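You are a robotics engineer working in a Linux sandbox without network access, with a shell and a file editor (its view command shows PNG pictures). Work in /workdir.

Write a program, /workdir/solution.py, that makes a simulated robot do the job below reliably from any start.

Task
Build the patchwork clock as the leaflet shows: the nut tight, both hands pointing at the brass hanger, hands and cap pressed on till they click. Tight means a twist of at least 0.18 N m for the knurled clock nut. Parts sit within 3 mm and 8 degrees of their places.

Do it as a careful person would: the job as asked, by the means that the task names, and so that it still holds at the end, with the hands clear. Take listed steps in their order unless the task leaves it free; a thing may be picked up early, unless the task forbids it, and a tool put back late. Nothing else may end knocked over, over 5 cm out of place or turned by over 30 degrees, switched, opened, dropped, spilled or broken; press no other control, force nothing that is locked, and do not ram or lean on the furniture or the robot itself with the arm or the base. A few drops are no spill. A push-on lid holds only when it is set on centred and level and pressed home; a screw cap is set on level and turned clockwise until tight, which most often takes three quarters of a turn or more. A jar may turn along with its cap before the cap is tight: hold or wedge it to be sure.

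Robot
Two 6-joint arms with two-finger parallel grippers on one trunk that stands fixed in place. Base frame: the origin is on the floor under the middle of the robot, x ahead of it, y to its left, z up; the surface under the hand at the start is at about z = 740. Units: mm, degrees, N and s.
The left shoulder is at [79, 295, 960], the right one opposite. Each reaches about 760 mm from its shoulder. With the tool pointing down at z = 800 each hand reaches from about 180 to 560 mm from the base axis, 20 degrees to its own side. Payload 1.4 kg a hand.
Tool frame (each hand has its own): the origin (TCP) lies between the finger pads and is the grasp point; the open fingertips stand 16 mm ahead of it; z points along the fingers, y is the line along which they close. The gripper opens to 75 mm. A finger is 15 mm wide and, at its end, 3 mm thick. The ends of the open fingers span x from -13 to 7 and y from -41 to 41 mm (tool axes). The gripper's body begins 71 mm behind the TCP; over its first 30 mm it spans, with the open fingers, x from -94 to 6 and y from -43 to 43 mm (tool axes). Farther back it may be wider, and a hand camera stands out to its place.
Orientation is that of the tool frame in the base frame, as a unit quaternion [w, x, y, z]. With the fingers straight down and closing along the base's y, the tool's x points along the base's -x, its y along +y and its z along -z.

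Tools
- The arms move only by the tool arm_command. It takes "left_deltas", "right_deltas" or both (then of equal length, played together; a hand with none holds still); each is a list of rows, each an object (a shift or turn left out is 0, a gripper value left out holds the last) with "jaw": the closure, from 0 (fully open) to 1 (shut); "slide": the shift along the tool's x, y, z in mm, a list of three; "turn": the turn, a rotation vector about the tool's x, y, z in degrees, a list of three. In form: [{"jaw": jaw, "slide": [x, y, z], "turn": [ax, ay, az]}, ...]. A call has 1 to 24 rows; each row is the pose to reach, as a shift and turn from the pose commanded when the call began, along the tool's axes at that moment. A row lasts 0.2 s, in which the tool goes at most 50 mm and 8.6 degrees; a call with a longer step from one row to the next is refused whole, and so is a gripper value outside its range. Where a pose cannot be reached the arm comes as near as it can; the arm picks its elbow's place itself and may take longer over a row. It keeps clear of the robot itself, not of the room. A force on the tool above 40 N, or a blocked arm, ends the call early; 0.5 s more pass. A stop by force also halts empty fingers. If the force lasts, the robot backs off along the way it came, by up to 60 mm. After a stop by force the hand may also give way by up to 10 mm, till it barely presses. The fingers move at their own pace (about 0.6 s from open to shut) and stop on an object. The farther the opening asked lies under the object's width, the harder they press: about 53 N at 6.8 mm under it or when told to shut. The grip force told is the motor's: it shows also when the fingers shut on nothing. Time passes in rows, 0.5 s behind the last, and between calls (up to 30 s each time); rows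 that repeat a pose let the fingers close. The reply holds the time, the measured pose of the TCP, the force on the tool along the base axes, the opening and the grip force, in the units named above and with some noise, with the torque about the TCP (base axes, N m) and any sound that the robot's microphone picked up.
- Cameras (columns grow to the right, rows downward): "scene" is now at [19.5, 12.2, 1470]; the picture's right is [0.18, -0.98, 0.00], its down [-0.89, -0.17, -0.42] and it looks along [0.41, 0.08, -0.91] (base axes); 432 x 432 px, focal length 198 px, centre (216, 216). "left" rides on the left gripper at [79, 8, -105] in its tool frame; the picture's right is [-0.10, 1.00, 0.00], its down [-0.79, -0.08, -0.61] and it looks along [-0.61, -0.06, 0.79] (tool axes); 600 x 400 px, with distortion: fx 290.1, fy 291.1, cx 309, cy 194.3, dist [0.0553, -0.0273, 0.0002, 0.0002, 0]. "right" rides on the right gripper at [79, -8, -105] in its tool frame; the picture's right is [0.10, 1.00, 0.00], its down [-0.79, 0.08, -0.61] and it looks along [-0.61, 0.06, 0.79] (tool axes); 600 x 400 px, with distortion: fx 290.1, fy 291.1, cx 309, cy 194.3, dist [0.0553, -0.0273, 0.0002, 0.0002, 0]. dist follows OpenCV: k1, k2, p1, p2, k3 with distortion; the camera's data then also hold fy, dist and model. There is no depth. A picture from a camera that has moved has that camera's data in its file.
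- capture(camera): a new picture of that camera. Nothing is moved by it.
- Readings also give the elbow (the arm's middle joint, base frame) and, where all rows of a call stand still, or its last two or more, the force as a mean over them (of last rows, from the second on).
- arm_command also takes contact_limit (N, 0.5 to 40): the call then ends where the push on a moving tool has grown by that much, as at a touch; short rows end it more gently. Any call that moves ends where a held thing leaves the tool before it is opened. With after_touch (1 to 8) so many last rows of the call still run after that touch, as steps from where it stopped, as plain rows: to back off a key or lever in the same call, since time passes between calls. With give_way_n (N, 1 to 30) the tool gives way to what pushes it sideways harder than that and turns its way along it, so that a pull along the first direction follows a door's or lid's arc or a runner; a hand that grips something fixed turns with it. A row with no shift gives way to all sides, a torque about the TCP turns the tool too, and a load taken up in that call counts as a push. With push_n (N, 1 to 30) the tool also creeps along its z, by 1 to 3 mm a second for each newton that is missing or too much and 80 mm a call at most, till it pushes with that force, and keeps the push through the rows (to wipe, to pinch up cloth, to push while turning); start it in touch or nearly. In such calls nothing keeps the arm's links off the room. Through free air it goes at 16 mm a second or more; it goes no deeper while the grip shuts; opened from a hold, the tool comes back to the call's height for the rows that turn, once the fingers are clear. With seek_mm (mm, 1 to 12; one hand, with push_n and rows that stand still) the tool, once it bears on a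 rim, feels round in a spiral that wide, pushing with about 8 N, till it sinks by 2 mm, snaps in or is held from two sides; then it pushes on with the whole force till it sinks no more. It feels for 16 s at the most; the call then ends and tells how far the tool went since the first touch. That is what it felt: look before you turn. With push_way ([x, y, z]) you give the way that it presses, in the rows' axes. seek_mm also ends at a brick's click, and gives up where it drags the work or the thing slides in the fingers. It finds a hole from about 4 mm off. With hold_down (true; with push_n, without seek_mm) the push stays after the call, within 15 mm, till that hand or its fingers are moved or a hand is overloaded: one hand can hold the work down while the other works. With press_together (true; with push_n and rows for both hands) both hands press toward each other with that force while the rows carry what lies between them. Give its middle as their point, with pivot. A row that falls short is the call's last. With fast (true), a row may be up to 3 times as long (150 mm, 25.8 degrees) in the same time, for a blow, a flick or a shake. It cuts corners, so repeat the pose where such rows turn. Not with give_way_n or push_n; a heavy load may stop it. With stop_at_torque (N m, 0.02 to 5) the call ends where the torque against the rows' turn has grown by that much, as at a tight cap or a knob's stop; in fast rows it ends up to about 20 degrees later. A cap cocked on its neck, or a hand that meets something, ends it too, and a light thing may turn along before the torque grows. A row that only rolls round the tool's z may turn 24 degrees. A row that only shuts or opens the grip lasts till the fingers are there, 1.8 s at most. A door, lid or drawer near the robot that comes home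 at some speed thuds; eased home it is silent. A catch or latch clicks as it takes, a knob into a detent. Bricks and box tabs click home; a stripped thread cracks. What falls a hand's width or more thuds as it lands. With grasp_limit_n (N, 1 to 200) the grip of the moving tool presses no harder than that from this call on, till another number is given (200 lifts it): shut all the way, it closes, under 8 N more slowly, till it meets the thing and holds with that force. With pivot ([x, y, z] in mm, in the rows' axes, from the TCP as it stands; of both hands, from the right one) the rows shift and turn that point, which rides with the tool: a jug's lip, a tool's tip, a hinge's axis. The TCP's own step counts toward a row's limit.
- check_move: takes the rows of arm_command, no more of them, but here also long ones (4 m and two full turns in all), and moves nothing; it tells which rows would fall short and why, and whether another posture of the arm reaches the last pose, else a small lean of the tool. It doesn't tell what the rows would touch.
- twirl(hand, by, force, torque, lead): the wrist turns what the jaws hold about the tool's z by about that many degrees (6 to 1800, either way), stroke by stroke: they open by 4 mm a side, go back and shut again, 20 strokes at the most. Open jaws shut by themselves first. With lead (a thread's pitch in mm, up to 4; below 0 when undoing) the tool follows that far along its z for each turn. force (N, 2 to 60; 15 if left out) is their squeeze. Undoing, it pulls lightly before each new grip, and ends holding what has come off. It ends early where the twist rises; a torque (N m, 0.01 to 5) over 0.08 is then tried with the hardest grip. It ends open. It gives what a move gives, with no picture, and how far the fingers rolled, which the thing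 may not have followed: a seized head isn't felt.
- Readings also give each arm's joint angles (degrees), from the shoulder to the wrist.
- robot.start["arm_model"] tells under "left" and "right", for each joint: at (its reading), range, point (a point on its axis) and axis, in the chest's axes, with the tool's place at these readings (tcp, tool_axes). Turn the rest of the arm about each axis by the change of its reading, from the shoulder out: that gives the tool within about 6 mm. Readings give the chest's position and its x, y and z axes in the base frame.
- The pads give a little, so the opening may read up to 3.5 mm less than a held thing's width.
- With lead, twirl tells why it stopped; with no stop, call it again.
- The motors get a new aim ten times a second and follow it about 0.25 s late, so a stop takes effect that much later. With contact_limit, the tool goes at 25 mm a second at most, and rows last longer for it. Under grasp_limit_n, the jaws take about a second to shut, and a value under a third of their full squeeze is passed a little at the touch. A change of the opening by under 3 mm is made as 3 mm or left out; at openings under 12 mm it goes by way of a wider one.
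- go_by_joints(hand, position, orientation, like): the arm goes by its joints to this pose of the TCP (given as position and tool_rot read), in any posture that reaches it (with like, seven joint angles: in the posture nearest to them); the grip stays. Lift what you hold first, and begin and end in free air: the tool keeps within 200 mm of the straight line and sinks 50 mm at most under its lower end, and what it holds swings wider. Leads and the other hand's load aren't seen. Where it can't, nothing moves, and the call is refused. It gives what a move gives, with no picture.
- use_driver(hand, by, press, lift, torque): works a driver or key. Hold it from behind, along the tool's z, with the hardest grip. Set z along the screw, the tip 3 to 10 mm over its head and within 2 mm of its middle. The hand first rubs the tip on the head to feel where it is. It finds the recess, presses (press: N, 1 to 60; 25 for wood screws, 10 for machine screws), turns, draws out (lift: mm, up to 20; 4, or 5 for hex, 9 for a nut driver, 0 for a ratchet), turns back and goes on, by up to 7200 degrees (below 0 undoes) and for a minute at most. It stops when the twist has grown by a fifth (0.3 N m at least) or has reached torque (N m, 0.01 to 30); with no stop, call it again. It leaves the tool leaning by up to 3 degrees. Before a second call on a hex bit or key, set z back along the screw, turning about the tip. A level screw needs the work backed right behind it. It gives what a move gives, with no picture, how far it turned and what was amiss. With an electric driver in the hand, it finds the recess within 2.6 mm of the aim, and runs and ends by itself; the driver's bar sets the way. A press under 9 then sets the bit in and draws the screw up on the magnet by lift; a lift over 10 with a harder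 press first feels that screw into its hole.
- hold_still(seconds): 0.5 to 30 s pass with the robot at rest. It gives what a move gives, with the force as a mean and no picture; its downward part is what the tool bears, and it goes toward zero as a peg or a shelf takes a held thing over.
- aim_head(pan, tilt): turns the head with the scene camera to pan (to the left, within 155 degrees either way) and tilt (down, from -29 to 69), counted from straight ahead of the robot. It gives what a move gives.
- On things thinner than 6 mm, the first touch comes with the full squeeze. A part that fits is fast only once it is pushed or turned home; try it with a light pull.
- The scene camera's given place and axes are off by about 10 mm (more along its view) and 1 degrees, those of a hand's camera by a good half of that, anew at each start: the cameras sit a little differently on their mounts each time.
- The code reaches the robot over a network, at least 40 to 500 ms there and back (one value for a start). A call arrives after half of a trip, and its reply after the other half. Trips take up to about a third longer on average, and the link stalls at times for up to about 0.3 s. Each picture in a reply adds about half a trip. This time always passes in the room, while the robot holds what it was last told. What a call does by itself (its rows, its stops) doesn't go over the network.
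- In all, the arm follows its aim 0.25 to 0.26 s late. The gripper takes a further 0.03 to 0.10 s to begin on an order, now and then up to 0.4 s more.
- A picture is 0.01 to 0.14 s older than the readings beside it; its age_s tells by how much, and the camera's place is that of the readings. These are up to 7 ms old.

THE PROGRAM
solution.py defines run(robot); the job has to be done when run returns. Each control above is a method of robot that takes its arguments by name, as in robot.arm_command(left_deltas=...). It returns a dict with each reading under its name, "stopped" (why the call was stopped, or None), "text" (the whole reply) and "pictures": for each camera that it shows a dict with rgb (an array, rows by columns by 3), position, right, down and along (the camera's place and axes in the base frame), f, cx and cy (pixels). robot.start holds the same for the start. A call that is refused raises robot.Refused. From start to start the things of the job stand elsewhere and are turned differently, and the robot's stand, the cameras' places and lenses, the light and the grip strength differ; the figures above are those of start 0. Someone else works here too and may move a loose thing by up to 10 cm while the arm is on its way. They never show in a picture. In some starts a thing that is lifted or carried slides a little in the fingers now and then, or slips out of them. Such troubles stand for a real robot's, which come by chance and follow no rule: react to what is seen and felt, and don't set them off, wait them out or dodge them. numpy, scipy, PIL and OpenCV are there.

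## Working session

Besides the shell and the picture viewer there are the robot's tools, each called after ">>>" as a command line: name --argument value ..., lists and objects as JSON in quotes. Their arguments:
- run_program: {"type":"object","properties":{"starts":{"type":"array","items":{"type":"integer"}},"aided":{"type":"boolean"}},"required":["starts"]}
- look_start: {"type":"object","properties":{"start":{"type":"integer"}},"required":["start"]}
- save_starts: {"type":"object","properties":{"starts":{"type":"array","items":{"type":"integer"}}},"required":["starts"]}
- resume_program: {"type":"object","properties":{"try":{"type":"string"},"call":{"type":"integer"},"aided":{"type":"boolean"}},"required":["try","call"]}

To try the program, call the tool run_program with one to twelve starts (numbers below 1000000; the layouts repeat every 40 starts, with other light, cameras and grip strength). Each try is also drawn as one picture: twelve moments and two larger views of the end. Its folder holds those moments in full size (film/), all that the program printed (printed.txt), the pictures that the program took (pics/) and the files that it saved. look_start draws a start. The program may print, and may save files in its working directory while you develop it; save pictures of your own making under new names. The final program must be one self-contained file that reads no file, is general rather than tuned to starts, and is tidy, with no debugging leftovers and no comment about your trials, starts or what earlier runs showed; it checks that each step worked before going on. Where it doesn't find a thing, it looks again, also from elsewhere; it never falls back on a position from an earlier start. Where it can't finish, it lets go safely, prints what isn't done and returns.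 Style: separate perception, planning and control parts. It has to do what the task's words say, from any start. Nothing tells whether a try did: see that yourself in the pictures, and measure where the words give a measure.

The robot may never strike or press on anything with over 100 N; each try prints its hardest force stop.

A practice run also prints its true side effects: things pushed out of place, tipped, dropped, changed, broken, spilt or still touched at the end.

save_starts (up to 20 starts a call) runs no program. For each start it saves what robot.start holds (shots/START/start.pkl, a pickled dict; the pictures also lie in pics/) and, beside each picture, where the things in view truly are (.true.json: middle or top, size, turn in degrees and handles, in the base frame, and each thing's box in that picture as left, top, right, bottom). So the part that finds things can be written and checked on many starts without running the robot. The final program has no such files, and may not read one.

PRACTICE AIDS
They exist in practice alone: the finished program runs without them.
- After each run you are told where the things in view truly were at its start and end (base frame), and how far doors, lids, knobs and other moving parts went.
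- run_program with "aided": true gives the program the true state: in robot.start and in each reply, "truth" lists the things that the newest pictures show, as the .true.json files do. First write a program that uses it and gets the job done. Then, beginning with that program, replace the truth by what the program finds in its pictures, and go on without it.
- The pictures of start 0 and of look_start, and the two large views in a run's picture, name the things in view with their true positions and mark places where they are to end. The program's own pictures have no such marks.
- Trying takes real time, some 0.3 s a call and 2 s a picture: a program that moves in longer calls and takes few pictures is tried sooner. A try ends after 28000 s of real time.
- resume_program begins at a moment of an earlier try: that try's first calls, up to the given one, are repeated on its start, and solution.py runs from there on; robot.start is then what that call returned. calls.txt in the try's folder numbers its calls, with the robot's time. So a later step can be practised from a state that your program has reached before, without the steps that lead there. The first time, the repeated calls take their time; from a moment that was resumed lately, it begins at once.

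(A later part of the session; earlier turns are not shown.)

```bash
cd /workdir && cat src/d_planning.py
```

```text
# ======================================================================== planning

HOVER = 42.0            # height from which a part or a seat is looked at before going down to it
SIGHT_LINE = np.array([-0.33, 0.0, 0.944])      # in tool axes, from the camera past the fingers
NUT_GRIP_HEIGHT = 22.3  # of the fingertips over the plate while they turn the nut
PRESS_REACH = 390.0     # out to here an arm is stiff enough to press hard and to work on the shaft
SAFE_Y = 520.0          # farther to the side than this, and than the parts, there may be a wall
HARDEST_PUSH = 38       # N, just short of the force at which the robot stops
RELAY_COST = 14.0       # what setting a part down and gripping it anew is worth, in the units of a stance's cost


class Part:
    """A loose part and where it was last seen."""

    def __init__(self, kind, pose):
        self.kind, self.pose = kind, pose

    @property
    def on_table(self):
        return self.pose.p[2] < TABLE_HEIGHT + 6 and self.pose.tilt < 4


class Heights:
    """A map of how high things stand, each grown sideways by a margin."""

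    CELL = 2.0

    def __init__(self, solids, margin):
        self.grid = np.full((500, 900), TABLE_HEIGHT, np.float32)
        for solid in sorted(solids, key=lambda s: s[:, 2].max()):
            outline, top = cv2.convexHull(self.cells(solid)[:, ::-1].astype(np.int32)), float(solid[:, 2].max())
            cv2.fillConvexPoly(self.grid, outline, top)
            cv2.polylines(self.grid, [outline], True, top, max(int(2 * margin / self.CELL), 1))

    def cells(self, points):
        return np.clip(np.round(points[:, :2] / self.CELL).astype(int) + [0, 450], 0, [499, 899])

    def clearance(self, points):
        return float((points[:, 2] - self.grid[tuple(self.cells(points).T)]).min())


class Scene:
    """What is known of the table: the plate, the parts built onto it, and the loose parts."""

    def __init__(self):
        self.plate = None
        self.built = []
        self.fast = set()                               # the kinds that are screwed tight or have clicked home
        self.skews = {}                                 # by how many degrees each hand is seen to miss the hanger
        self.loose = []
        self.blocked = []                               # stances that the robot's body is in the way of
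        self.setbacks = []                              # stances in which something went wrong
        self.spread = np.zeros((0, 2), np.float32)     # points on the table, around which it is known to go on

    @property
    def level_plate(self):
        return level_pose([*self.plate.p[:2], FACE_HEIGHT], self.plate.yaw)

    @property
    def safe_x(self):
        """How far out the tool may cross the table without nearing the leaflet behind the plate."""
        return 440.0 if self.plate is None else self.plate.p[0] + 60

    def plate_solids(self, bare=False):
        if self.plate is None:
            return []
        on_it = [] if bare else RIBS + [solid for kind, seat in self.built for solid in kind.at(seat)]
        return [self.level_plate(solid) for solid in [PLATE_DISC, HANGER, *SHAFT, *on_it]]

    def solids(self, without=(), bare=False):
        return self.plate_solids(bare) + [s for p in self.loose if p not in without for s in p.kind.at(p.pose)]

    def screens(self, plate, kind, pose, eye):
        """The solids on a plate that may hide from an eye some of the outline of a part in this pose."""
        level = plate.inverse()(pose.p)[2]
        if not kind.is_petal:
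            solids = [cylinder(radius, level + kind.height, top, 12) for radius, top in SHAFT_STEPS
                      if top > level + kind.height]
            solids += [solid for other, seat in self.built for solid in other.at(seat)
                       if other is not kind and (seat.p[2] > level + 3 or other.colour == kind.colour)]
        else:
            solids = SHAFT + [solid for other, seat in self.built for solid in other.at(seat) if not other.is_petal
                              or level < 13 and flat_distance(plate(seat.p), eye) < flat_distance(pose.p, eye) - 4]
        return [plate(solid) for solid in solids]

    def missing(self, kind):
        """How many parts of a kind are unaccounted for."""
        return kind.count - sum(part.kind is kind for part in self.loose) - sum(k is kind for k, _ in self.built)

    def free_seats(self, kind):
        return [seat for seat in SEATS[kind] if all(seat is not taken for _, taken in self.built)]

    def unfinished(self):
        """The kinds that are not yet in place and, where they should be, fast."""
        return [kind for kind in KINDS if self.free_seats(kind) or (kind in FASTENERS and kind not in self.fast)]

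    def doubtful(self):
        """The built parts that could still come off or be set right: the petals, or else the last on the shaft."""
        on_shaft = [(kind, seat) for kind, seat in self.built if not kind.is_petal]
        return on_shaft[-1:] or list(self.built)

    def alike(self, kind):
        """The solids of the known things that have this kind's colour."""
        placed = [(k, self.level_plate @ seat) for k, seat in self.built] + [(p.kind, p.pose) for p in self.loose]
        fixed = [self.level_plate(solid) for solid in (HANGER, *SHAFT)]
        return fixed + [solid for k, pose in placed if k.colour == kind.colour for solid in k.at(pose)]

    def free_spots(self, part, reserved=()):
        """Places between the things seen on the table that leave room around this part and the reserved places."""
        hull = cv2.convexHull(self.spread)
        spots = []
        for x in np.arange(250.0, self.safe_x + 60, 20):
            for y in np.arange(-420.0, 480, 20):
                room = min([flat_distance((x, y), other.pose.p) - other.kind.radius
                            for other in self.loose if other is not part]
                           + [flat_distance((x, y), place) - PLATE_RADIUS - 20 for place in (self.plate.p, *reserved)]
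                           + [flat_distance((x, y), self.plate(HANGER.mean(0))) - 20]) - part.kind.radius
                if room > 12 and cv2.pointPolygonTest(hull, (x, y), True) > (part.kind.radius - 30):
                    spots.append((np.array([x, y, TABLE_HEIGHT]), room))
        return spots


def body_clearance(kin, q):
    """Roughly how far the hand is from being held off by the robot's platform or by the foot of its own arm."""
    centres = kin.as_read(q - kin.offsets)(HAND_SPHERES[:, :3])
    beyond = abs(centres - KEEP_OUT_MIDDLE) - KEEP_OUT_HALF_SIZE
    platform = np.linalg.norm(np.maximum(beyond, 0), axis=1) + np.minimum(beyond.max(1), 0)
    foot = np.hypot(np.linalg.norm((centres - kin.base)[:, :2], axis=1), np.maximum(centres[:, 2] - 975, 0))
    return float(min((platform - HAND_SPHERES[:, 3]).min(), (foot - HAND_SPHERES[:, 4]).min()))


def wrist_sideways(kin, q):
    """How far to the side of the robot's middle the bulk of the wrist reaches."""
    return float(abs(kin.chain(q)[1][3:, 1]).max()) + 55


class Grip:
    """The tool's pose in a part's frame; the tool leans about the closing line, which lies in the part's plane.

    line: the middle, the bearing and the length of that line; tips: their height over the part's underside;
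    exact: whether the grip serves to fit the part; short: by how much the middles of the pads stop short of the line.
    """

    def __init__(self, line, lean, tips=0.0, exact=True, short=0.0):
        middle, across, self.span = line
        self.lean, self.tips, self.exact = lean, tips, exact
        self.opening = min(self.span + 14, FULL_OPENING)
        leaning = rot_y(-lean) @ TOOL_DOWN
        self.tool = level_pose([*middle, 0], across - 90) @ Pose(self.offset(leaning), leaning).shifted([-short, 0, 0])

    def offset(self, leaning):
        pad = PAD_OUTLINE @ leaning.T
        lowest, chord = pad[:, 2].argmin(), 5.0 if self.span > 30 else 3.5
        ends = [np.interp(pad[lowest, 2] + chord, side[:, 2], side[:, 0]) for side in (pad[lowest::-1], pad[lowest:])]
        return [-np.mean(ends), 0, self.tips - pad[lowest, 2]]


class Pinch(Grip):
    """A grip from any side, with the ends of the pads at a height in the part, for a part that lies anyhow."""

    def offset(self, leaning):
        return UP * self.tips - leaning @ [-0.5, 0, 11.5]


def closing_lines(kind):
    """The lines along which the fingers can close on a part: those that serve to fit it, and the others."""
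    if kind.is_round:
        return [((0, 0), 90, 2 * kind.radius)], []
    if kind.is_hand:
        return ([((0, 0), way + skew, 18.0) for way in (90, -90) for skew in (0, -20, 20)],
                [((0, 0), way + skew, 18.0) for way in (0, 180) for skew in (-45, -22, 0, 22, 45)])
    crosswise = [((-3.2, 5.6), 24, 57.5), ((14.9, 1.0), 75, 36.3)]
    return ([((0, 0), way, 58.9) for way in (0, 180)],
            [((x, y * side), way + across * side, span)
             for (x, y), across, span in crosswise for side in (1, -1) for way in (0, 180)])


def grips_of(kind):
    """To be fitted, a petal is held by its top half, so that the inner finger stays clear of its neighbours."""
    best, others = closing_lines(kind)
    grips = [Grip(line, lean, 2.0, False) for line in others for lean in (-25, -15, 0, 25, 35, 40, 45)]
    for line, lean in itertools.product(best, range(-25, 46, 5)):
        if kind.is_petal:
            grips.append(Grip(line, lean, *((5.3, True) if 15 <= lean <= 35 else (2.0, False))))
        else:
            grips.append(Grip(line, lean))
    return grips


def far_grips_of(kind):
    """Rough grips for the very end of an arm's reach; the part turns to fit the pads as they close."""
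    narrow_end = [((-17, 0), way, 20.0) for way in (90, -90)] if kind.is_petal else []
    return [Grip((middle, across + skew, span), 47, 2.0 * kind.is_petal, False, short)
            for middle, across, span in sum(closing_lines(kind), narrow_end) for skew in (0, -8, 8, -16, 16)
            for short in (0, 4)]


GRIPS = {kind: grips_of(kind) for kind in KINDS}
FAR_GRIPS = {kind: far_grips_of(kind) for kind in KINDS}
PINCHES = {kind: [Pinch(line, lean, kind.height / 2, False) for line in sum(closing_lines(kind), [])
                  for lean in range(-180, 180, 10)] for kind in KINDS}


class Stance:
    """An arm with a grip on a part in a given pose. Its cost is infinite where the arm can't do that."""

    def __init__(self, scene, arm, kind, pose, grip):
        self.arm, self.pose, self.grip = arm, pose, grip
        self.tool = pose @ grip.tool
        self.cost = np.inf
        lean, slope = -np.degrees(np.arcsin(np.clip(self.tool.R[2, :2], -1, 1)))
        across = max(pose.p[1] * arm.kin.sign - 120, 0)
        if self.tool.R[2, 2] > -0.6 or abs(slope) > 40 or across > 50:
            return
        self.q = arm.kin.inverse(self.tool)
        if arm.kin.margin(self.q) < 5:
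            return
        above = arm.kin.inverse(self.tool.raised(15))
        if arm.kin.margin(above) < 4:
            return
        self.cramp = max(20 - min(body_clearance(arm.kin, q) for q in (self.q, above)), 0)
        if self.cramp > 28 or any(arm is other.arm and np.linalg.norm(self.tool.step_to(other.tool)) < 2
                                  for other in scene.blocked):
            return
        body = self.tool(BODY_CLOUD)
        overhang = max(body[:, 0].max() - max(scene.safe_x + 90, pose.p[0] + 45), 0)
        overhang += max(abs(body[:, 1]).max() - max(SAFE_Y, abs(pose.p[1]) + 45), 0)
        overhang += 2 * max(wrist_sideways(arm.kin, self.q) - max(SAFE_Y, abs(pose.p[1]) + 25), 0)
        eye, nearest = self.hover(arm.mount.p), pose.p - [min(kind.radius, 30), 0, 0]
        screened = max(PLATFORM_FRONT + 15 - np.interp(PLATFORM_HEIGHTS, [nearest[2], eye[2]], [nearest[0], eye[0]]).min(), 0)
        setbacks = sum(arm is other.arm and np.linalg.norm(self.tool.step_to(other.tool)) < 14 for other in scene.setbacks)
        stretch = max(flat_distance(pose.p, arm.kin.base) - PRESS_REACH, 0) * (pose.p[2] > FACE_HEIGHT + 8)
        self.cost = (0.2 * abs(lean - (20 if kind.is_petal else 5)) + 0.3 * abs(slope) + 0.01 * abs(self.q[5])
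                     + 0.4 * max(14 - arm.kin.margin(self.q), 0) + 0.5 * max(-36 - self.q[2], 0) + 0.1 * stretch
                     + 0.6 * screened + 0.5 * overhang + 0.1 * across + 0.03 * self.cramp ** 2 + 5 * setbacks
                     + 3 * (not grip.exact) + 2 * (kind.is_hand and grip.tool.R[0, 0] < 0))

    @property
    def hover(self):
        return self.tool.shifted([min(self.cramp, 25), 0, HOVER])

    def is_clear(self, heights, opening):
        fingers = np.vstack(finger_points(FINGER_CLOUD, opening))
        return heights.clearance(self.tool(fingers)) > -2 and heights.clearance(self.tool(BODY_CLOUD)) > 6


def turns_of(kind, pose, step=15):
    """The poses that are as good as this one."""
    return [pose @ level_pose([0, 0, 0], yaw) for yaw in range(0, 360, step)] if kind.is_round else [pose]


def stances(scene, arms, kind, poses, grips, heights, opening=None):
    found = [Stance(scene, arm, kind, pose, grip) for arm in arms for pose in poses for grip in grips]
    return sorted((s for s in found if s.cost < np.inf and s.is_clear(heights, opening or s.grip.opening)),
                  key=lambda s: s.cost)


def pick_stances(scene, arms, part, ignored=()):
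    choices = [GRIPS, FAR_GRIPS] if part.on_table else [PINCHES]
    for (bare, margin), grips in itertools.product([(False, 3), (False, 0), (True, 0)], choices):
        heights = Heights(scene.solids([part, *ignored], bare), margin)
        found = stances(scene, arms, part.kind, turns_of(part.kind, part.pose), grips[part.kind], heights)
        if found:
            return found
    return []


def seat_stances(scene, arms, kind, seat):
    """Ways to hold a part at its seat. A petal that is out of level reach is canted, its near end first."""
    heights = Heights(scene.solids(bare=True), 1)
    grips = [grip for grip in GRIPS[kind] if grip.exact]
    pose = scene.level_plate @ seat
    for cant in (0, 3, 6, 9) if kind.is_petal else (0,):
        poses = [pose @ Pose([0, 0, 29 * np.sin(np.radians(cant))], rot_y(-cant))] if cant else turns_of(kind, pose)
        found = stances(scene, arms, kind, poses, grips, heights, grips[0].span + 3)
        if found:
            return found
    return []


class Plan:
    """One carry: a part goes from a stance to its seat or, with no seat, to a better place on the table."""

    def __init__(self, part, start, end, seat, cost):
        self.part, self.start, self.end, self.seat, self.cost = part, start, end, seat, cost


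def best_pair(starts, ends):
    cheapest = {}
    for end in ends:
        cheapest.setdefault((end.arm, end.grip), end)
    pairs = [(start, cheapest[start.arm, start.grip]) for start in starts if (start.arm, start.grip) in cheapest]
    return min(pairs, key=lambda pair: pair[0].cost + 2 * pair[1].cost, default=None)


def plan_relay(scene, part, starts, ends):
    """Where to set a part down so that one of the best grips for its seat can take it up."""
    def distinct(options, limit):
        chosen = {}
        for option in options:
            chosen.setdefault((option.arm, option.grip), option)
        return list(chosen.values())[:limit]

    kind, heights = part.kind, Heights(scene.solids([part]), 8)
    ends = distinct([end for end in ends if end.cost < ends[0].cost + 3], 3)
    starts = distinct([start for start in starts if start.arm is ends[0].arm], 2) + distinct(starts, 3)

    def awkwardness(spot, room):
        return (sum(abs(flat_distance(spot, s.arm.kin.base) - 350) for s in (starts[-1], ends[0]))
                + 0.3 * flat_distance(spot, part.pose.p) - 3 * min(room, 45))

    best = None
    for count, (spot, _) in enumerate(sorted(scene.free_spots(part), key=lambda s: awkwardness(*s))[:150]):
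        if best and count > 10:
            break
        poses = [level_pose(spot, yaw) for yaw in range(0, 360, 20) if flat_distance(spot, part.pose.p) > 15
                 or abs(wrap(yaw - part.pose.yaw)) > 25 and not kind.is_round]
        for group in [poses] if kind.is_round else [[pose] for pose in poses]:
            downs, ups = ([(Stance(scene, s.arm, kind, pose, s.grip), s) for s in side for pose in group]
                          for side in (starts, ends))
            downs, ups = ([(here.cost + there.cost, here, there) for here, there in side
                           if here.cost < np.inf and here.is_clear(heights, here.grip.opening)]
                          for side in (downs, ups))
            if downs and ups:
                (down_cost, down, start), (up_cost, _, _) = (min(side, key=lambda o: o[0]) for side in (downs, ups))
                if best is None or down_cost + 2 * up_cost < best.cost:
                    best = Plan(part, start, down, None, down_cost + 2 * up_cost)
    return best


def plan_righting(scene, part, starts, reserved=()):
    """Where to set down a part that lies anyhow, turned as near to upright as the hand can lean."""
    kind, heights = part.kind, Heights(scene.solids([part]), 8)
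    options = [(start.cost + 0.25 * abs(lean) + 0.4 * tilt + 0.6 * max(tilt - 35, 0), index, lean)
               for index, start in enumerate(starts) for lean in range(-35, 41, 5)
               for tilt in [abs(wrap(start.grip.lean - lean))]]
    spots = scene.free_spots(part, reserved)
    for cost, index, lean in sorted(options)[:40]:
        start = starts[index]
        arm, grip = start.arm, start.grip
        turned = Pose(R=rot_y(-lean) @ TOOL_DOWN @ grip.tool.R.T)
        pads = (turned @ grip.tool)(np.vstack(finger_points(PAD_OUTLINE, grip.span)))
        turned = turned.raised(-np.vstack([pads, *kind.at(turned)])[:, 2].min())
        spots.sort(key=lambda s: abs(flat_distance(s[0], arm.kin.base) - 330) + 0.3 * flat_distance(s[0], part.pose.p)
                   - 3 * min(s[1], 45))
        poses = [level_pose(spot, yaw) @ turned for spot, _ in spots[:12] for yaw in range(0, 360, 30)]
        downs = stances(scene, [arm], kind, poses, [grip], heights)
        if downs:
            return Plan(part, start, downs[0], None, cost)
    return None


def plan_clearing(scene, arms, part):
    """A carry that takes away a neighbour which keeps the hand from a part."""
    near = [other for other in scene.loose if other is not part and flat_distance(other.pose.p, part.pose.p) < 190]
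    for others in [[other] for other in near] + list(itertools.combinations(near, 2)):
        for stance in pick_stances(scene, arms, part, others)[:1]:
            return plan_righting(scene, others[0], pick_stances(scene, arms, others[0]), [stance.tool(PALM.mean(0))])
    return None


def plan_carry(scene, arms, parts, seats):
    """The next carry for these alike parts and their free seats; None if there is no way."""
    starts = {part: pick_stances(scene, arms, part) for part in parts}
    for part in parts:
        if not starts[part]:
            plan = plan_clearing(scene, arms, part)
        else:
            plan = None if part.on_table else plan_righting(scene, part, starts[part])
        if plan:
            return plan
    parts = [part for part in parts if part.on_table]
    if not parts:
        return None
    ends = {seat: seat_stances(scene, arms, parts[0].kind, seat) for seat in seats}
    options = []
    for part in filter(starts.get, parts):
        for seat in filter(ends.get, seats):
            relay_cost = starts[part][0].cost + 2 * ends[seat][0].cost + RELAY_COST
            options.append((relay_cost - 2 * ends[seat][0].cost, part, seat, None))
            pair = best_pair(starts[part], ends[seat])
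            if pair:
                options.append((pair[0].cost + 2 * (pair[1].cost - ends[seat][0].cost), part, seat, pair))

    def with_the_rest(option):
        rest = [other[0] for other in options if other[1] is not option[1] and other[2] is not option[2]]
        return 1.01 * option[0] + min(rest, default=0)

    for cost, part, seat, pair in sorted(options, key=with_the_rest):
        plan = Plan(part, *pair, seat, cost) if pair else plan_relay(scene, part, starts[part], ends[seat])
        if plan:
            return plan
    return next(filter(None, (plan_righting(scene, part, starts[part]) for part in parts)), None)


def plan_shift(scene, arms):
    """A better place for a plate that is hard to reach or crowds a part, and the parts to clear away first."""
    now = scene.level_plate
    parts = [(part, np.vstack(part.kind.at(part.pose))[:, :2]) for part in scene.loose if part.on_table]
    hanger = now.R[:2, 0] * 108

    def crowded(place, gap):
        return [part for part, points in parts
                if np.linalg.norm(points - place, axis=1).min() < PLATE_RADIUS + gap
                or np.linalg.norm(points - place - hanger, axis=1).min() < 12 + gap]

    stuck = crowded(now.p[:2], 2)

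    def cost(place, gap=12):
        stretch = min(flat_distance(place, arm.kin.base) for arm in arms) - PRESS_REACH
        return (max(place[0] - 470, 320 - place[0], abs(place[1]) - 250, 0 if scene.unfinished()[0].is_petal else stretch, 0)
                + 0.15 * flat_distance(place, now.p) + sum(60 if part in stuck else 25 for part in crowded(place, gap)))

    if cost(now.p[:2], 2) < 22:
        return None, []
    best = min((now.p[:2] + [x, y] for x in range(-120, 81, 5) for y in range(-120, 121, 10) if np.hypot(x, y) >= 20),
               key=cost)
    if cost(best) > cost(now.p[:2], 2) - 15:
        return None, []
    return np.r_[best, FACE_HEIGHT], [part for part in crowded(best, 12) if part not in stuck]


def plan_slide(scene, arms, place):
    """The stance from which the plate can be slid to a place, held by its shaft or by the medallion on it."""
    span, tips = (2 * SHAFT_STEPS[-1][0], 18.0) if scene.free_seats(MEDALLION) else (2 * MEDALLION.radius, 15.0)
    heights, options = Heights([solid for kind, seat in scene.built if kind.is_hand
                                for solid in kind.at(scene.level_plate @ seat)], 2), []
    for arm, lean, pose in itertools.product(arms, range(-20, 41, 10), turns_of(NUT, scene.level_plate, 30)):
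        grip = Grip(((0, 0), 90, span), lean, tips)
        pair = [Stance(scene, arm, NUT, at, grip) for at in (pose, Pose(place, pose.R))]
        if pair[0].is_clear(heights, grip.opening):
            options.append((pair[0].cost + pair[1].cost, pair[0]))
    cost, start = min(options, key=lambda option: option[0])
    return start if cost < np.inf else None


def plan_press(scene, arms, kind):
    """The stance in which both fingertips stand on top of a part on the shaft, on either side of the shaft."""
    def cost(stance):
        command = stance.q + stance.arm.wind_up(FINGERTIP, -HARDEST_PUSH * UP, q=stance.q)
        return stance.cost + abs(stance.grip.lean) + 0.5 * max(10 - body_clearance(stance.arm.kin, command), 0)

    span = 2.0 if kind is CAP else 2 * kind.hole + 3
    grips = [Grip(((0, 0), 90, span), lean, kind.height) for lean in (-5, 0, 5, 10)]
    found = stances(scene, arms, kind, turns_of(NUT, scene.level_plate @ SEATS[kind][0]), grips,
                    Heights([s for part in scene.loose for s in part.kind.at(part.pose)], 3), span)
    return min(found, key=cost, default=None)


def plan_strokes(scene, arms):
    """The stance from which the nut can be turned clockwise the farthest, and by how many degrees."""
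    heights, best = Heights(scene.solids(bare=True), 1), (-np.inf, None, 0)
    seat = scene.level_plate.raised(NUT_GRIP_HEIGHT)
    for arm, grip in itertools.product(arms, GRIPS[NUT]):
        ring = [Stance(scene, arm, NUT, seat @ level_pose([0, 0, 0], -yaw), grip) for yaw in range(0, 360, 10)]
        good = [s.cost < 25 and s.cramp < 8 and arm.kin.margin(s.q) > 9 and s.is_clear(heights, 40) for s in ring]
        for first in np.flatnonzero(good):
            run = [ring[first]]
            while len(run) < 19 and good[(first + len(run)) % 36]:
                if abs(ring[(first + len(run)) % 36].q - run[-1].q).max() > 25:
                    break
                run.append(ring[(first + len(run)) % 36])
            worth = 10 * len(run) - 2 * abs(grip.lean) - 2 * np.mean([stance.cost for stance in run])
            if worth > best[0] and len(run) > 3:
                best = (worth, run[0], 10 * (len(run) - 1))
    return best[1:]


class Search:
    """Where a seat's mouth may truly lie around the place at which it is seen, given the strokes that missed it.

    clearance: by how much the mouth is wider than what goes into it, a side; span: how far out the strokes end.
    """

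    def __init__(self, clearance, span):
        steps = np.linspace(-3, 3, 41)
        self.spots = np.array([[x, y] for x in steps for y in steps])
        self.clearance, self.span = clearance, span
        self.odds = 1 / (1 + np.square(self.spots).sum(1) / 1.5) ** 3
        self.pull = 1.2                                 # the friction (N) that a stroke has to overcome
        self.start = self.end = None

    def passed(self, start, end):
        """How surely a stroke finds the mouth, for each place where it may lie."""
        stroke = (end - start)[:2]
        along = np.clip((self.spots - start[:2]) @ stroke / (stroke @ stroke + 1e-6), 0, 1)
        return ramp(self.clearance - np.linalg.norm(start[:2] + np.outer(along, stroke) - self.spots, axis=1), 0, 0.8)

    def next_stroke(self, here, handy):
        """The best shift from where the last stroke has ended; strokes along the handy way go the truest."""
        def promise(end):
            stroke = (end - here)[:2]
            return (self.odds @ self.passed(here, end)) * (1 + abs(stroke @ handy[:2]) / (np.linalg.norm(stroke) + 1))

        if self.start is not None:
            self.odds *= 1 - 0.75 * self.passed(self.start, here)
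            shortfall = (self.end - here)[:2] @ (self.end - self.start)[:2] / flat_distance(self.end, self.start)
            self.pull = np.clip(self.pull + 0.15 * shortfall, 0.4, 2.6)
        self.start, self.end = here, max((self.span * rot_z(angle)[:, 0] for angle in range(0, 360, 8)), key=promise)
        return (self.end - here)[:2]


def view_poses(scene, arm, target, distance, lowest):
    """Tool poses, with their joints, from which a point shows in the free upper part of the picture."""
    found = []
    for lean in range(-20, 51, 10):
        for roll in range(-90, 91, 30):
            for aside in (-20, 0, 20):
                R = rot_z(bearing(target - arm.kin.base)) @ rot_x(aside) @ rot_y(-lean) @ rot_z(roll) @ TOOL_DOWN
                tool = Pose(target - distance * R @ SIGHT_LINE - R @ arm.mount.p, R)
                q = arm.kin.inverse(tool)
                if (arm.kin.margin(q) > 8 and tool.p[2] > lowest and body_clearance(arm.kin, q) > 25
                        and 190 < tool.p[0] < scene.safe_x and -90 < -arm.kin.sign * tool.p[1] < SAFE_Y - 50
                        and wrist_sideways(arm.kin, q) < SAFE_Y + 20):
                    slant = np.degrees(np.arccos(-(R @ SIGHT_LINE)[2]))
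                    found.append((slant + 0.25 * abs(roll) + 0.3 * abs(aside), tool, q))
    return [(tool, q) for _, tool, q in sorted(found, key=lambda f: f[0])]


def varied(poses, count, trait):
    """Of (tool, joints) pairs, the first and those that differ the most from it and from each other in a trait."""
    chosen = poses[:1]
    while len(chosen) < min(count, len(poses)):
        chosen.append(max(poses, key=lambda pose: min(np.linalg.norm(trait(*pose) - trait(*c)) for c in chosen)))
    return [tool for tool, _ in sorted(chosen, key=lambda pose: pose[1][5])]


def air_path(scene, arm, goal, load):
    """Joint waypoints to a tool pose that keep the gripper, and the points of its load, over everything."""
    kin, start = arm.kin, arm.tool
    corners = [start, goal]
    if flat_distance(start.p, goal.p) > 110 or min(start.p[0], goal.p[0]) < 235:
        corners[1:1] = [pose.shifted([np.clip(x, 300, scene.safe_x) - x, 0, 0])
                        for pose, x in ((pose, pose(FINGERTIP)[0]) for pose in (start, goal))]
    joints = [arm.q] + [kin.nearest(pose, FINGERTIP) for pose in corners[1:]]
    poses = []
    for a, b, qa, qb in zip(corners, corners[1:], joints, joints[1:]):
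        steps = int(max(np.linalg.norm(a.p - b.p) / 20, abs(qb - qa).max() / 6)) + 1
        for share in np.linspace(0, 1, steps + 1)[bool(poses):]:
            pose = kin.forward(qa + (qb - qa) * share)
            poses.append(pose.shifted(a(FINGERTIP) + (b(FINGERTIP) - a(FINGERTIP)) * share - pose(FINGERTIP)))
    heights = Heights(scene.solids(), 22)
    cloud = np.vstack([gripper_cloud(arm.opening), *load])
    need = np.array([max(14 - heights.clearance(pose(cloud)), 0) for pose in poses])
    apart = abs(np.subtract.outer(np.arange(len(poses)), np.arange(len(poses))))
    lift = np.maximum(need - 12 * np.maximum(apart - 2, 0), 0).max(1)
    poses = ([poses[0].raised(h) for h in np.arange(8, lift[0], 8)] + [p.raised(h) for p, h in zip(poses, lift)]
             + [poses[-1].raised(h) for h in np.arange(0, lift[-1], 8)[::-1]])
    return [kin.nearest(pose, FINGERTIP) for pose in poses]
```

```bash
cd /workdir && W=200 ./lg 037_start12 "PLAN|TROUBLE|on seat|STROKE|drag|FEEL|FELT|wiggle|TEXT" 640 770 | head -150
```

```text
[652 1463s] PLAN (pink petal, left, lean, 20, exact, True, cramp 0, from, [350.37, -23.04, 740. ], to, [508.23, 181.86, 763.5 ], seat, q, [-50., 39., 14., 17., -1., 1.], [-13., 44., -0., 35., -15., 48
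[670 1504s] on seat [ 5.56 -0.48 22.63] rv[ 0.43 0.5 -0.05] TRUE [ 5.5 0.1 23. ] -0 tilt 1
[672 1510s] FEEL pink petal mouth z 5.4 depth 5.4
[673 1513s] wiggle moved [-0.55 -0.21 -0.96] F [-2.4 0.9 7.9]
[674 1513s] on seat [ 4.32 -0.17 6.15] rv[-0.24 -0.09 0.79] TRUE [ 5. -0.8 6. ] -0 tilt 1
[674 1513s] STROKE from [3.8 2.06 0.75] to [-1.77 -0.94] handy [0.18 0.98]
[675 1516s] drag pull 1.2 moved [-0.29 -0.06 -0.09 0.29 -0.17 -0.07]
[676 1519s] wiggle moved [ 1.15 1.07 -0.6 ] F [-0.6 1. 8.6]
[677 1519s] on seat [ 4.02 -0.34 6.15] rv[-0.31 -0.15 0.98] TRUE [ 4.1 -0.4 6. ] -0 tilt 1
[677 1519s] STROKE from [3.62 1.77 0.76] to [-1.77 -0.94] handy [0.18 0.98]
[678 1522s] drag pull 2.1 moved [-0.21 -0.05 0.01 0.4 -0.17 -0.09]
[679 1526s] wiggle moved [ 1.74 1.45 -0.28] F [-4. 1.4 7.3]
[680 1526s] on seat [ 3.53 -0.45 6.06] rv[-0.4 -0.02 0.91] TRUE [ 4.1 -0.4 6. ] -0 tilt 1
[680 1526s] STROKE from [3.25 1.43 0.66] to [-1.77 -0.94] handy [0.18 0.98]
[681 1529s] drag pull 2.6 moved [-0.23 -0.03 -0.07 0.61 -0.22 -0.1 ]
[682 1532s] wiggle moved [ 1.99 1.46 -0.39] F [-4.2 1.5 7.6]
[683 1532s] on seat [ 2.07 -0.54 6.05] rv[-0.57 0.13 0.77] TRUE [ 2.8 -0.8 6. ] -0 tilt 1
[683 1532s] STROKE from [2.04 0.61 0.64] to [-1.88 -0.68] handy [0.18 0.98]
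[684 1535s] drag pull 2.6 moved [-0.1 -0.09 0.02 0.47 -0.21 -0.09]
[685 1538s] wiggle moved [ 1.88 1.14 -0.3 ] F [-4.6 1.2 7.4]
[686 1538s] on seat [ 2.11 -0.68 5.98] rv[-0.38 0.29 0.75] TRUE [ 2.8 -0.8 6. ] -0 tilt 1
[686 1538s] STROKE from [2.14 0.51 0.56] to [-1.88 -0.68] handy [0.18 0.98]
[687 1541s] drag pull 2.6 moved [-0.18 -0.03 -0.11 0.51 -0.22 -0.13]
[688 1544s] wiggle moved [ 1.85 1.39 -0.46] F [-5.5 1.7 7.3]
[689 1544s] on seat [ 1.89 -0.84 5.99] rv[-0.26 0.25 1.05] TRUE [ 2.8 -0.8 6. ] -0 tilt 1
[689 1544s] FELT False [2.02 0.27 0.57] TRUE [ 2.8 -0.8 6. ] -0 tilt 1
[692 1549s] on seat [ 1.52 -0.98 14.97] rv[0.5 0.69 0.12] TRUE [ 2.8 -0.8 15. ] -0 tilt 1
[694 1555s] FEEL pink petal mouth z 5.4 depth 5.4
[695 1558s] wiggle moved [-0.29 -0.16 -1.2 ] F [-3.5 0. 8.2]
[696 1558s] on seat [ 3.14 -0.64 5.93] rv[-0.3 0.13 0.24] TRUE [ 4.1 -0.4 6. ] -0 tilt 1
[696 1558s] STROKE from [3.03 1.03 0.52] to [-1.88 -0.68] handy [0.18 0.98]
[697 1561s] drag pull 2.6 moved [-0.41 -0.06 -0.04 0.56 -0.22 -0.14]
[698 1564s] wiggle moved [ 1.72 1.63 -0.31] F [-6.5 1.1 7.3]
[699 1564s] on seat [ 2.49 -0.6 5.99] rv[-0.4 0.29 -0.06] TRUE [ 2.8 -0.8 6. ] -1 tilt 1
[699 1564s] STROKE from [2.45 0.72 0.58] to [-1.88 -0.68] handy [0.18 0.98]
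[700 1568s] drag pull 2.6 moved [-0.2 0.01 -0.1 0.5 -0.19 -0.09]
[701 1571s] wiggle moved [ 2.06 1.11 -0.27] F [-4.3 1. 7. ]
[702 1571s] on seat [ 1.39 -0.51 5.89] rv[-0.38 0.37 -0.08] TRUE [ 2.8 -0.8 6. ] -1 tilt 1
[702 1571s] STROKE from [1.46 0.24 0.47] to [-1.88 -0.68] handy [0.18 0.98]
[703 1574s] drag pull 2.6 moved [-0.15 -0.03 -0.09 0.62 -0.17 -0.1 ]
[704 1577s] wiggle moved [ 1.96 1.37 -0.48] F [-5.8 1.2 6.9]
[705 1577s] on seat [ 0.95 -0.61 5.91] rv[-0.48 0.5 0.14] TRUE [ 1.9 -0.4 6. ] -1 tilt 1
[705 1577s] STROKE from [ 1.13 -0.04 0.47] to [-1.96 -0.42] handy [0.18 0.98]
[706 1580s] drag pull 2.6 moved [-0.14 -0.08 -0.02 0.54 -0.16 -0.06]
[707 1583s] wiggle moved [ 2.1 0.77 -0.35] F [-4.7 1.6 6.8]
[708 1583s] on seat [ 0.61 -0.71 5.86] rv[-0.42 0.44 0.28] TRUE [ 1.9 -0.4 6. ] -1 tilt 1
[708 1583s] STROKE from [ 0.88 -0.29 0.44] to [-1.62 1.18] handy [0.19 0.98]
[709 1586s] drag pull 2.6 moved [ 0.32 -0.04 0.01 0.53 0.1 0.05]
[710 1589s] wiggle moved [ 2.16 -0.88 -0.05] F [0. 0.3 9. ]
[711 1589s] on seat [ 0.13 -0.48 5.81] rv[-0.52 0.76 -0.12] TRUE [ 1.9 -0.4 6. ] -1 tilt 1
[711 1589s] FELT False [ 0.36 -0.36 0.36] TRUE [ 1.9 -0.4 6. ] -1 tilt 1
[714 1594s] on seat [ 1.52 -1.14 16.28] rv[ 0.5 0.94 -0.67] TRUE [ 2.8 -0.8 16. ] -1 tilt 2
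[716 1599s] FEEL pink petal mouth z 5.4 depth 5.4
[717 1602s] wiggle moved [-0.36 -0.06 -0.7 ] F [-3.6 0. 8.1]
[718 1602s] on seat [ 4.14 -0.66 6.02] rv[-0.71 -0.04 0.37] TRUE [ 5. -0.8 6. ] -0 tilt 1
[718 1602s] STROKE from [3.9 1.52 0.62] to [-1.88 -0.68] handy [0.18 0.98]
[719 1606s] drag pull 2.6 moved [-0.45 -0.05 -0.05 0.77 -0.23 -0.11]
[720 1609s] wiggle moved [ 2.04 1.08 -0.34] F [-5.6 1.3 6.5]
[721 1609s] on seat [ 2.06 -0.16 5.91] rv[-1.02 0.36 0.15] TRUE [3.2 0.1 6. ] -0 tilt 1
[721 1609s] STROKE from [1.86 0.9 0.48] to [-1.77 -0.94] handy [0.18 0.98]
[722 1612s] drag pull 2.6 moved [-0.18 -0.05 -0.06 0.52 -0.23 -0.06]
[723 1615s] wiggle moved [ 2.09 1.13 -0.52] F [-4.3 0.5 8.2]
[724 1615s] on seat [ 2.05 -0.41 5.87] rv[-0.84 0.26 0.32] TRUE [ 2.8 -0.8 6. ] -0 tilt 1
[724 1615s] STROKE from [1.98 0.69 0.46] to [-1.88 -0.68] handy [0.18 0.98]
[725 1618s] drag pull 2.6 moved [-0.12 -0.09 -0.06 0.53 -0.19 -0.16]
[726 1621s] wiggle moved [ 2.01 1.29 -0.85] F [-4.3 1.5 8. ]
[727 1621s] on seat [ 2.06 -0.56 5.85] rv[-0.8 0.37 0.25] TRUE [ 2.8 -0.8 6. ] -0 tilt 1
[727 1621s] STROKE from [2.05 0.56 0.42] to [-1.88 -0.68] handy [0.18 0.98]
[728 1624s] drag pull 2.6 moved [-0.14 -0.05 -0.06 0.55 -0.18 -0.07]
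[729 1628s] wiggle moved [ 1.94 1.45 -0.56] F [-5.1 2.2 8.4]
[730 1628s] on seat [ 1.67 -0.72 5.84] rv[-0.74 0.37 0.49] TRUE [ 2.8 -0.8 6. ] -0 tilt 1
[730 1628s] STROKE from [1.79 0.24 0.42] to [-1.96 -0.42] handy [0.18 0.98]
[731 1631s] drag pull 2.6 moved [-0.12 -0.05 -0.07 0.52 -0.26 -0.11]
[732 1634s] wiggle moved [ 2.05 0.88 -0.45] F [-3.8 0.6 7.3]
[733 1634s] on seat [ 1.2 -0.65 5.86] rv[-0.96 0.44 0.48] TRUE [ 1.9 -0.4 6. ] -0 tilt 1
[733 1634s] FELT False [1.35 0.07 0.43] TRUE [ 1.9 -0.4 6. ] -0 tilt 1
[736 1639s] on seat [ 1.5 -1.17 17.25] rv[ 0.11 0.85 -0.74] TRUE [ 1.9 -0.4 17. ] -0 tilt 1
[738 1644s] FEEL pink petal mouth z 5.4 depth 5.4
[739 1647s] wiggle moved [-0.41 -0.46 -1.03] F [-1.9 2. 7.7]
[740 1647s] on seat [ 2.42 -1. 5.92] rv[-1.01 0.17 0.92] TRUE [ 2.8 -0.8 6. ] -0 tilt 1
[740 1647s] STROKE from [2.57 0.39 0.51] to [-1.96 -0.42] handy [0.18 0.98]
[741 1650s] drag pull 2.6 moved [-0.25 -0.07 0.02 0.5 -0.22 -0.11]
[742 1654s] wiggle moved [ 2.24 1.23 -0.38] F [-3.2 0.9 7.6]
[743 1654s] on seat [ 1.96 -0.97 5.91] rv[-1.24 0.41 0.78] TRUE [ 2.8 -0.8 6. ] -0 tilt 1
[743 1654s] STROKE from [2.16 0.18 0.49] to [-1.96 -0.42] handy [0.18 0.98]
[744 1657s] drag pull 2.6 moved [-0.13 0.01 -0.12 0.59 -0.19 -0.06]
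[745 1660s] wiggle moved [ 2.29 1.05 -0.14] F [-3.5 0.9 7.6]
[746 1660s] on seat [ 1.83 -1.02 5.84] rv[-1.28 0.36 0.81] TRUE [ 2.8 -0.8 6. ] -0 tilt 1
[746 1660s] STROKE from [2.07 0.08 0.42] to [-1.96 -0.42] handy [0.18 0.98]
[747 1663s] drag pull 2.6 moved [-0.15 -0.03 -0.04 0.54 -0.16 -0.06]
[748 1666s] wiggle moved [ 1.96 0.86 -0.32] F [-5. 1.2 7.3]
[749 1666s] on seat [ 1.44 -1.14 5.87] rv[-1.27 0.32 1.12] TRUE [ 2.8 -0.8 6. ] -0 tilt 1
[749 1666s] STROKE from [ 1.79 -0.21 0.45] to [-2. -0.14] handy [0.19 0.98]
[750 1669s] drag pull 2.6 moved [-0.07 -0.02 -0.1 0.62 -0.17 -0.05]
[751 1672s] wiggle moved [ 2.24 1. -0.32] F [-3.4 1.2 7.3]
[752 1672s] on seat [ 1.52 -1.22 5.9 ] rv[-1.29 0.33 1.14] TRUE [ 2.8 -0.8 6. ] -0 tilt 1
[752 1672s] STROKE from [ 1.89 -0.23 0.48] to [-2. -0.14] handy [0.18 0.98]
[753 1676s] drag pull 2.6 moved [-0.12 -0.02 -0.06 0.53 -0.14 0. ]
[754 1679s] wiggle moved [ 2.02 1.11 -0.36] F [-5.8 1.5 7. ]
[755 1679s] on seat [ 1.07 -1.07 5.83] rv[-1.31 0.53 1.2 ] TRUE [ 1.9 -0.4 6. ] -0 tilt 1
[755 1679s] FELT False [ 1.42 -0.33 0.39] TRUE [ 1.9 -0.4 6. ] -0 tilt 1
[757 1684s] TROUBLE in fit_petal the pink petal does not go onto its rib
```

```bash
cd /workdir && cat hooks.py && cat ed.py && cat main_all.py && cat tl.py
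```

```text
def hooks():
    def rel(b): return b.scene.plate.inverse() @ b.hold.where
    def on_seat(b):
        r = rel(b)
        if b.hold.kind.is_petal: r = min(PETAL_SEATS, key=lambda s: np.linalg.norm(s.p - r.p)).inverse() @ r
        return pz(r)
    def true_rel(b):
        T = getattr(SPY, 'truth', None) or []
        P = [t for t in T if 'plate' in t['name']]
        if not P: return ''
        y = P[0]['yaw'] + 90; P = level_pose([*(np.array(P[0]['centre'][:2]) - 15 * rot_z(y)[:2, 0]), 764], y)
        t = min(T, key=lambda t: np.linalg.norm(np.array(t['centre']) - b.hold.where.p) + 99 * (b.hold.kind.name.split()[0] not in t['name']))
        r = P.inverse() @ level_pose(np.array(t['centre']) - UP * t['size'][2] / 2, t['yaw'] + 90)
        if b.hold.kind.is_hand: r = r @ Pose([-(b.hold.kind.radius - 9) / 2, 0, 0])
        if b.hold.kind.is_petal: r = min(PETAL_SEATS, key=lambda s: np.linalg.norm(s.p - r.p)).inverse() @ r
        return f'TRUE {r.p.round(1)} {r.yaw:.0f} tilt {t["tilt"]}'
    wrap_('Builder', 'take_stock', None, lambda r, c, b: (log('offsets', [a.kin.offsets for a in b.arms], 'plate', b.scene.plate.p, b.scene.plate.yaw), [log(' part', p.kind.name, p.pose.p, round(p.pose.yaw)) for p in b.scene.loose]))
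    wrap_(None, 'plan_carry', lambda *a, **k: (checkpoint(B, 'plan ' + (a[2][0].kind.name if a[2] else '-')), time.process_time())[1],
          lambda r, c, *a, **k: log('PLAN', r and (r.part.kind.name, r.start.arm.side, 'lean', r.start.grip.lean, 'exact', r.start.grip.exact, 'cramp %.0f' % r.start.cramp, 'from', r.part.pose.p, 'to', r.end.pose.p, 'seat' if r.seat else 'RELAY', 'q', r.start.q.round(), r.end.q.round()), '%.1fs' % (time.process_time() - c)))
    wrap_('Builder', 'sight_part', lambda b, arm, part: part.pose, lambda r, c, b, arm, part: log(' sight', c.step_to(r)))
    wrap_('Hold', 'measure', None, lambda r, c, h, v, *a, **k: log('  hold', pz(h.tool_for(Pose()).inverse().inverse() @ h.grip.tool.inverse()), 'ag %.2f' % h.agreement, 'w', h.arm.opening))
    wrap_('Builder', 'sight_plate', lambda b, *a, **k: b.scene.plate, lambda r, c, b, *a, **k: log('  plate', c.step_to(b.scene.plate), *((on_seat(b), true_rel(b)) if b.hold and not b.hold.kind.is_petal else ())))
    wrap_('Builder', 'observe', None, lambda r, c, b, *a, **k: log(' on seat', on_seat(b), true_rel(b)))
    wrap_('Arm', 'can_reach', None, lambda r, c, *a, **k: log('  can_reach', r))
    wrap_('Arm', 'step', lambda a, t, w: a.reading.copy(), lambda r, c, a, t, w: log('   step', *[f'J{j+1}{"+" if w[j] > 0 else "-"} want {t[j]:.2f} got {a.reading[j] - c[j]:.2f} (bias {a.bias[j]:.2f} lag {a.step_lag[j]:.2f})' for j in np.flatnonzero(w)], 'others %.2f' % abs((a.reading - c)[w == 0]).max()))
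    wrap_('Arm', 'poise', lambda *a: SPY.n, lambda r, c, a, p, place, *x: log('  poised in', SPY.n - c, a.misses(p, place)[[0, 3]], 'gap %.1f' % (a.tool(p)[2] - place[2])))
    wrap_('Search', 'next_stroke', None, lambda r, c, s, o, h, *a: log(' STROKE from', o, 'to', s.end[:2], 'handy', h[:2]))
    wrap_('Arm', 'drag', lambda a, *x: a.reading.copy(), lambda r, c, a, p, sh, f: log('   drag pull %.1f' % f, 'moved', a.reading - c))
    wrap_('Arm', 'line', None, lambda r, c, a, goal, *x, **k: log('   line miss', goal.step_to(a.tool), 'F', a.force))
    wrap_('Arm', 'sink', None, lambda r, c, a, p, h, *x, **k: log('  sink left %.2f' % (a.tool(p)[2] - h), B.hold and on_seat(B)))
    wrap_('Arm', 'squeeze', None, lambda r, c, a, f: log(' squeeze', a.opening))
    wrap_('Builder', 'travel', None, lambda r, c, b, a, goal, *x, **k: log('  travel miss', a.side, goal.step_to(a.tool)))
    for n in ('pick', 'set_down', 'fit_petal', 'thread_on', 'release', 'fit_on_shaft', 'free_hands', 'search', 'inspect', 'review_plate', 'sweep', 'slide_plate', 'set_hand', 'tighten', 'press_on'):
        wrap_('Builder', n, lambda b, *a, n=n, **k: (log(n.upper()), n.startswith('fit') and checkpoint(b, n)), None)
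    wrap_(None, 'find_strays', None, lambda r, c, v, k, *a: log(' STRAYS', k.name, [(p.p, round(p.tilt), round(p.yaw)) for p in r]))
    wrap_('Builder', 'carry')
    wrap_('Builder', 'feel_for', lambda b, s, p, m, d, n: log('FEEL', b.hold.kind.name, 'mouth z %.1f depth %.1f' % (m[2], d)), lambda r, c, b, s, p, m, *x: log('FELT', r, b.scene.plate.inverse()(b.hold.where(p)) - m, true_rel(b)))
    wrap_('Arm', 'wiggle', lambda a, p, f: a.tool(p), lambda r, c, a, p, f: log('   wiggle moved', B.scene.plate.R.T @ (a.tool(p) - c), 'F', a.force))
    wrap_('Arm', 'get_in_step', None, lambda r, c, a: log('   in step', a.side))
    wrap_('Builder', 'lower', None, lambda r, c, b, **k: log('LOWERED', on_seat(b), true_rel(b)))
    wrap_('Hold', 'correct_height', None, lambda r, c, h, e: log('  corrected %.2f' % e))
    wrap_('Arm', 'press', None, lambda r, c, a, p, f, *x, **k: log('PRESS', f[2], 'F', a.force, 'at', B.scene.plate.inverse()(a.tool(p)), 'lead %.0f' % (a.kin.forward(a.command).p - a.kin.forward(a.reading).p)[2], 'w', a.opening))
    wrap_('Builder', 'tighten', lambda b: checkpoint(b, 'tighten'))
    wrap_('Builder', 'press_on', lambda b, k: checkpoint(b, 'press_on ' + k.name))
    wrap_('Builder', 'snug_up', None, lambda r, c, b, a, m: log('SNUG', r, '%.2f' % a.twist_felt))
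    wrap_('Builder', 'calibrate', None, lambda r, c, b, v: log('CALIBRATE', r))
    wrap_('Arm', 'twist', None, lambda r, c, a, p, ang, push=0, **k: push and log('TWIST', ang, push, 'J6 defl %.2f' % (a.command - a.slack)[5], 'T', a.torque, 'F', a.force, 'w', a.opening, 'at', B.scene.plate.inverse()(a.tool(p))))
    wrap_('Builder', 'grip_on_shaft', None, lambda r, c, b, st, f: log('GRIP', b.scene.plate.inverse()(st.arm.tool(r)), 'yaw %.1f' % b.scene.plate.yaw, tr('plate', 'd clock nut')))
    wrap_('Builder', 'shows_seated', None, lambda r, c, b, s, kind, *a, **k: log(' SEATED', kind.name, r, len(s), b.scene.skews.get(kind, '')))
    wrap_(None, 'fit_part', None, lambda r, c, v, kind, start, *a, **k: log('    fit', kind.name, fz(r), (start.inverse() @ r.pose).p, to_rotvec(start.R.T @ r.pose.R)))
    wrap_(None, 'fit_plate', None, lambda r, c, *a, **k: log('    fit plate', fz(r)) if B.scene.loose or B.scene.built else None)
HOOKS.append(hooks)
_run = run
def run(robot):
    global SPY, B, STATE
    _, STATE_N, STATE = min(STATES, key=lambda s: abs(s[0] - robot.start.get('clock', 0))) if STATES and robot.start.get('clock', 1) > 0.5 else (0, 0, None)
    SPY = Spy(robot, STATE_N); install(); t = time.process_time()
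    try:
        if STATE:
            B = load_state(zlib.decompress(base64.b64decode(STATE)), SPY)
            log('RESUMED', robot.start.get('clock'))
        else:
            B = Builder(SPY)
        main(B)
    except Exception:
        log(traceback.format_exc()); print(traceback.format_exc()[-200:])
    try: checkpoint(B, 'end')
    except Exception as e: print('no checkpoint', e)
    print('calls', SPY.n, 'clock', SPY.clock, 'cpu %.0f' % (time.process_time() - t))
def tr(*names): return [(t['centre'], t['yaw'], t['tilt']) for n in names for t in getattr(SPY, 'truth', []) if n in t['name']]
def sub(f,a,b,cnt=1):
    s=open(f).read();assert a in s,(f,a);open(f,'w').write(s.replace(a,b,cnt))
def between(f,a,b,new):
    s=open(f).read();i=s.index(a);j=s.index(b,i) if b else len(s);open(f,'w').write(s[:i]+new+s[j:])
A,B,C,D,E,F=['/workdir/src/'+n for n in ('a_geometry.py','b_shapes.py','c_perception.py','d_planning.py','e_control.py','f_task.py')]
LIMIT = 1700
def main(b):
    try:
        if not STATE: b.take_stock()
        b.build()
    except Trouble as e: print('stopping:', e)
    b.withdraw()
    print(b.report()[:60], b.scene.skews and {k.name[:4]: round(v, 1) for k, v in b.scene.skews.items()})
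    if b.scene.plate is not None:
        b.look_around(b.scene.level_plate.p, 2)
        b.withdraw()
"""tl.py RUN [starts]: timeline of each start"""
import sys,glob,re
for d in sorted(glob.glob(f'/workdir/runs/{sys.argv[1]}*'),key=lambda d:int(d.split('start')[1])):
    if len(sys.argv)>2 and d.split('start')[1] not in sys.argv[2].split(','): continue
    out=[];strokes=0
    for l in open(d+'/log.txt'):
        m=re.match(r'\[(\d+) \d+s\] (.*)',l)
        if not m: continue
        n,t=m.groups();t=t.strip()
        if t.startswith('STROKE'): strokes+=1
        e=None
        if t.startswith('PLAN') and 'None' not in t[:12]:
            k=re.search(r"'([a-z ]+)', '(\w)",t);e=k[1][:3]+k[2].upper()+('>' if 'RELAY' in t else '')
        elif t.startswith('TROUBLE'): e='!'+' '.join(t.split()[2:3])
        elif re.match(r'(TIGHTEN|PRESS_ON|SET_HAND|SLIDE_PLATE|SEARCH|REVIEW_PLATE)',t): e=t.split()[0][:6]
        if e:
            if strokes: out.append(f'({strokes})');strokes=0
            out.append(f'{n}:{e}' if e[0]!='!' else e)
    print(d.split('start')[1],' '.join(out),n,'\n')
```

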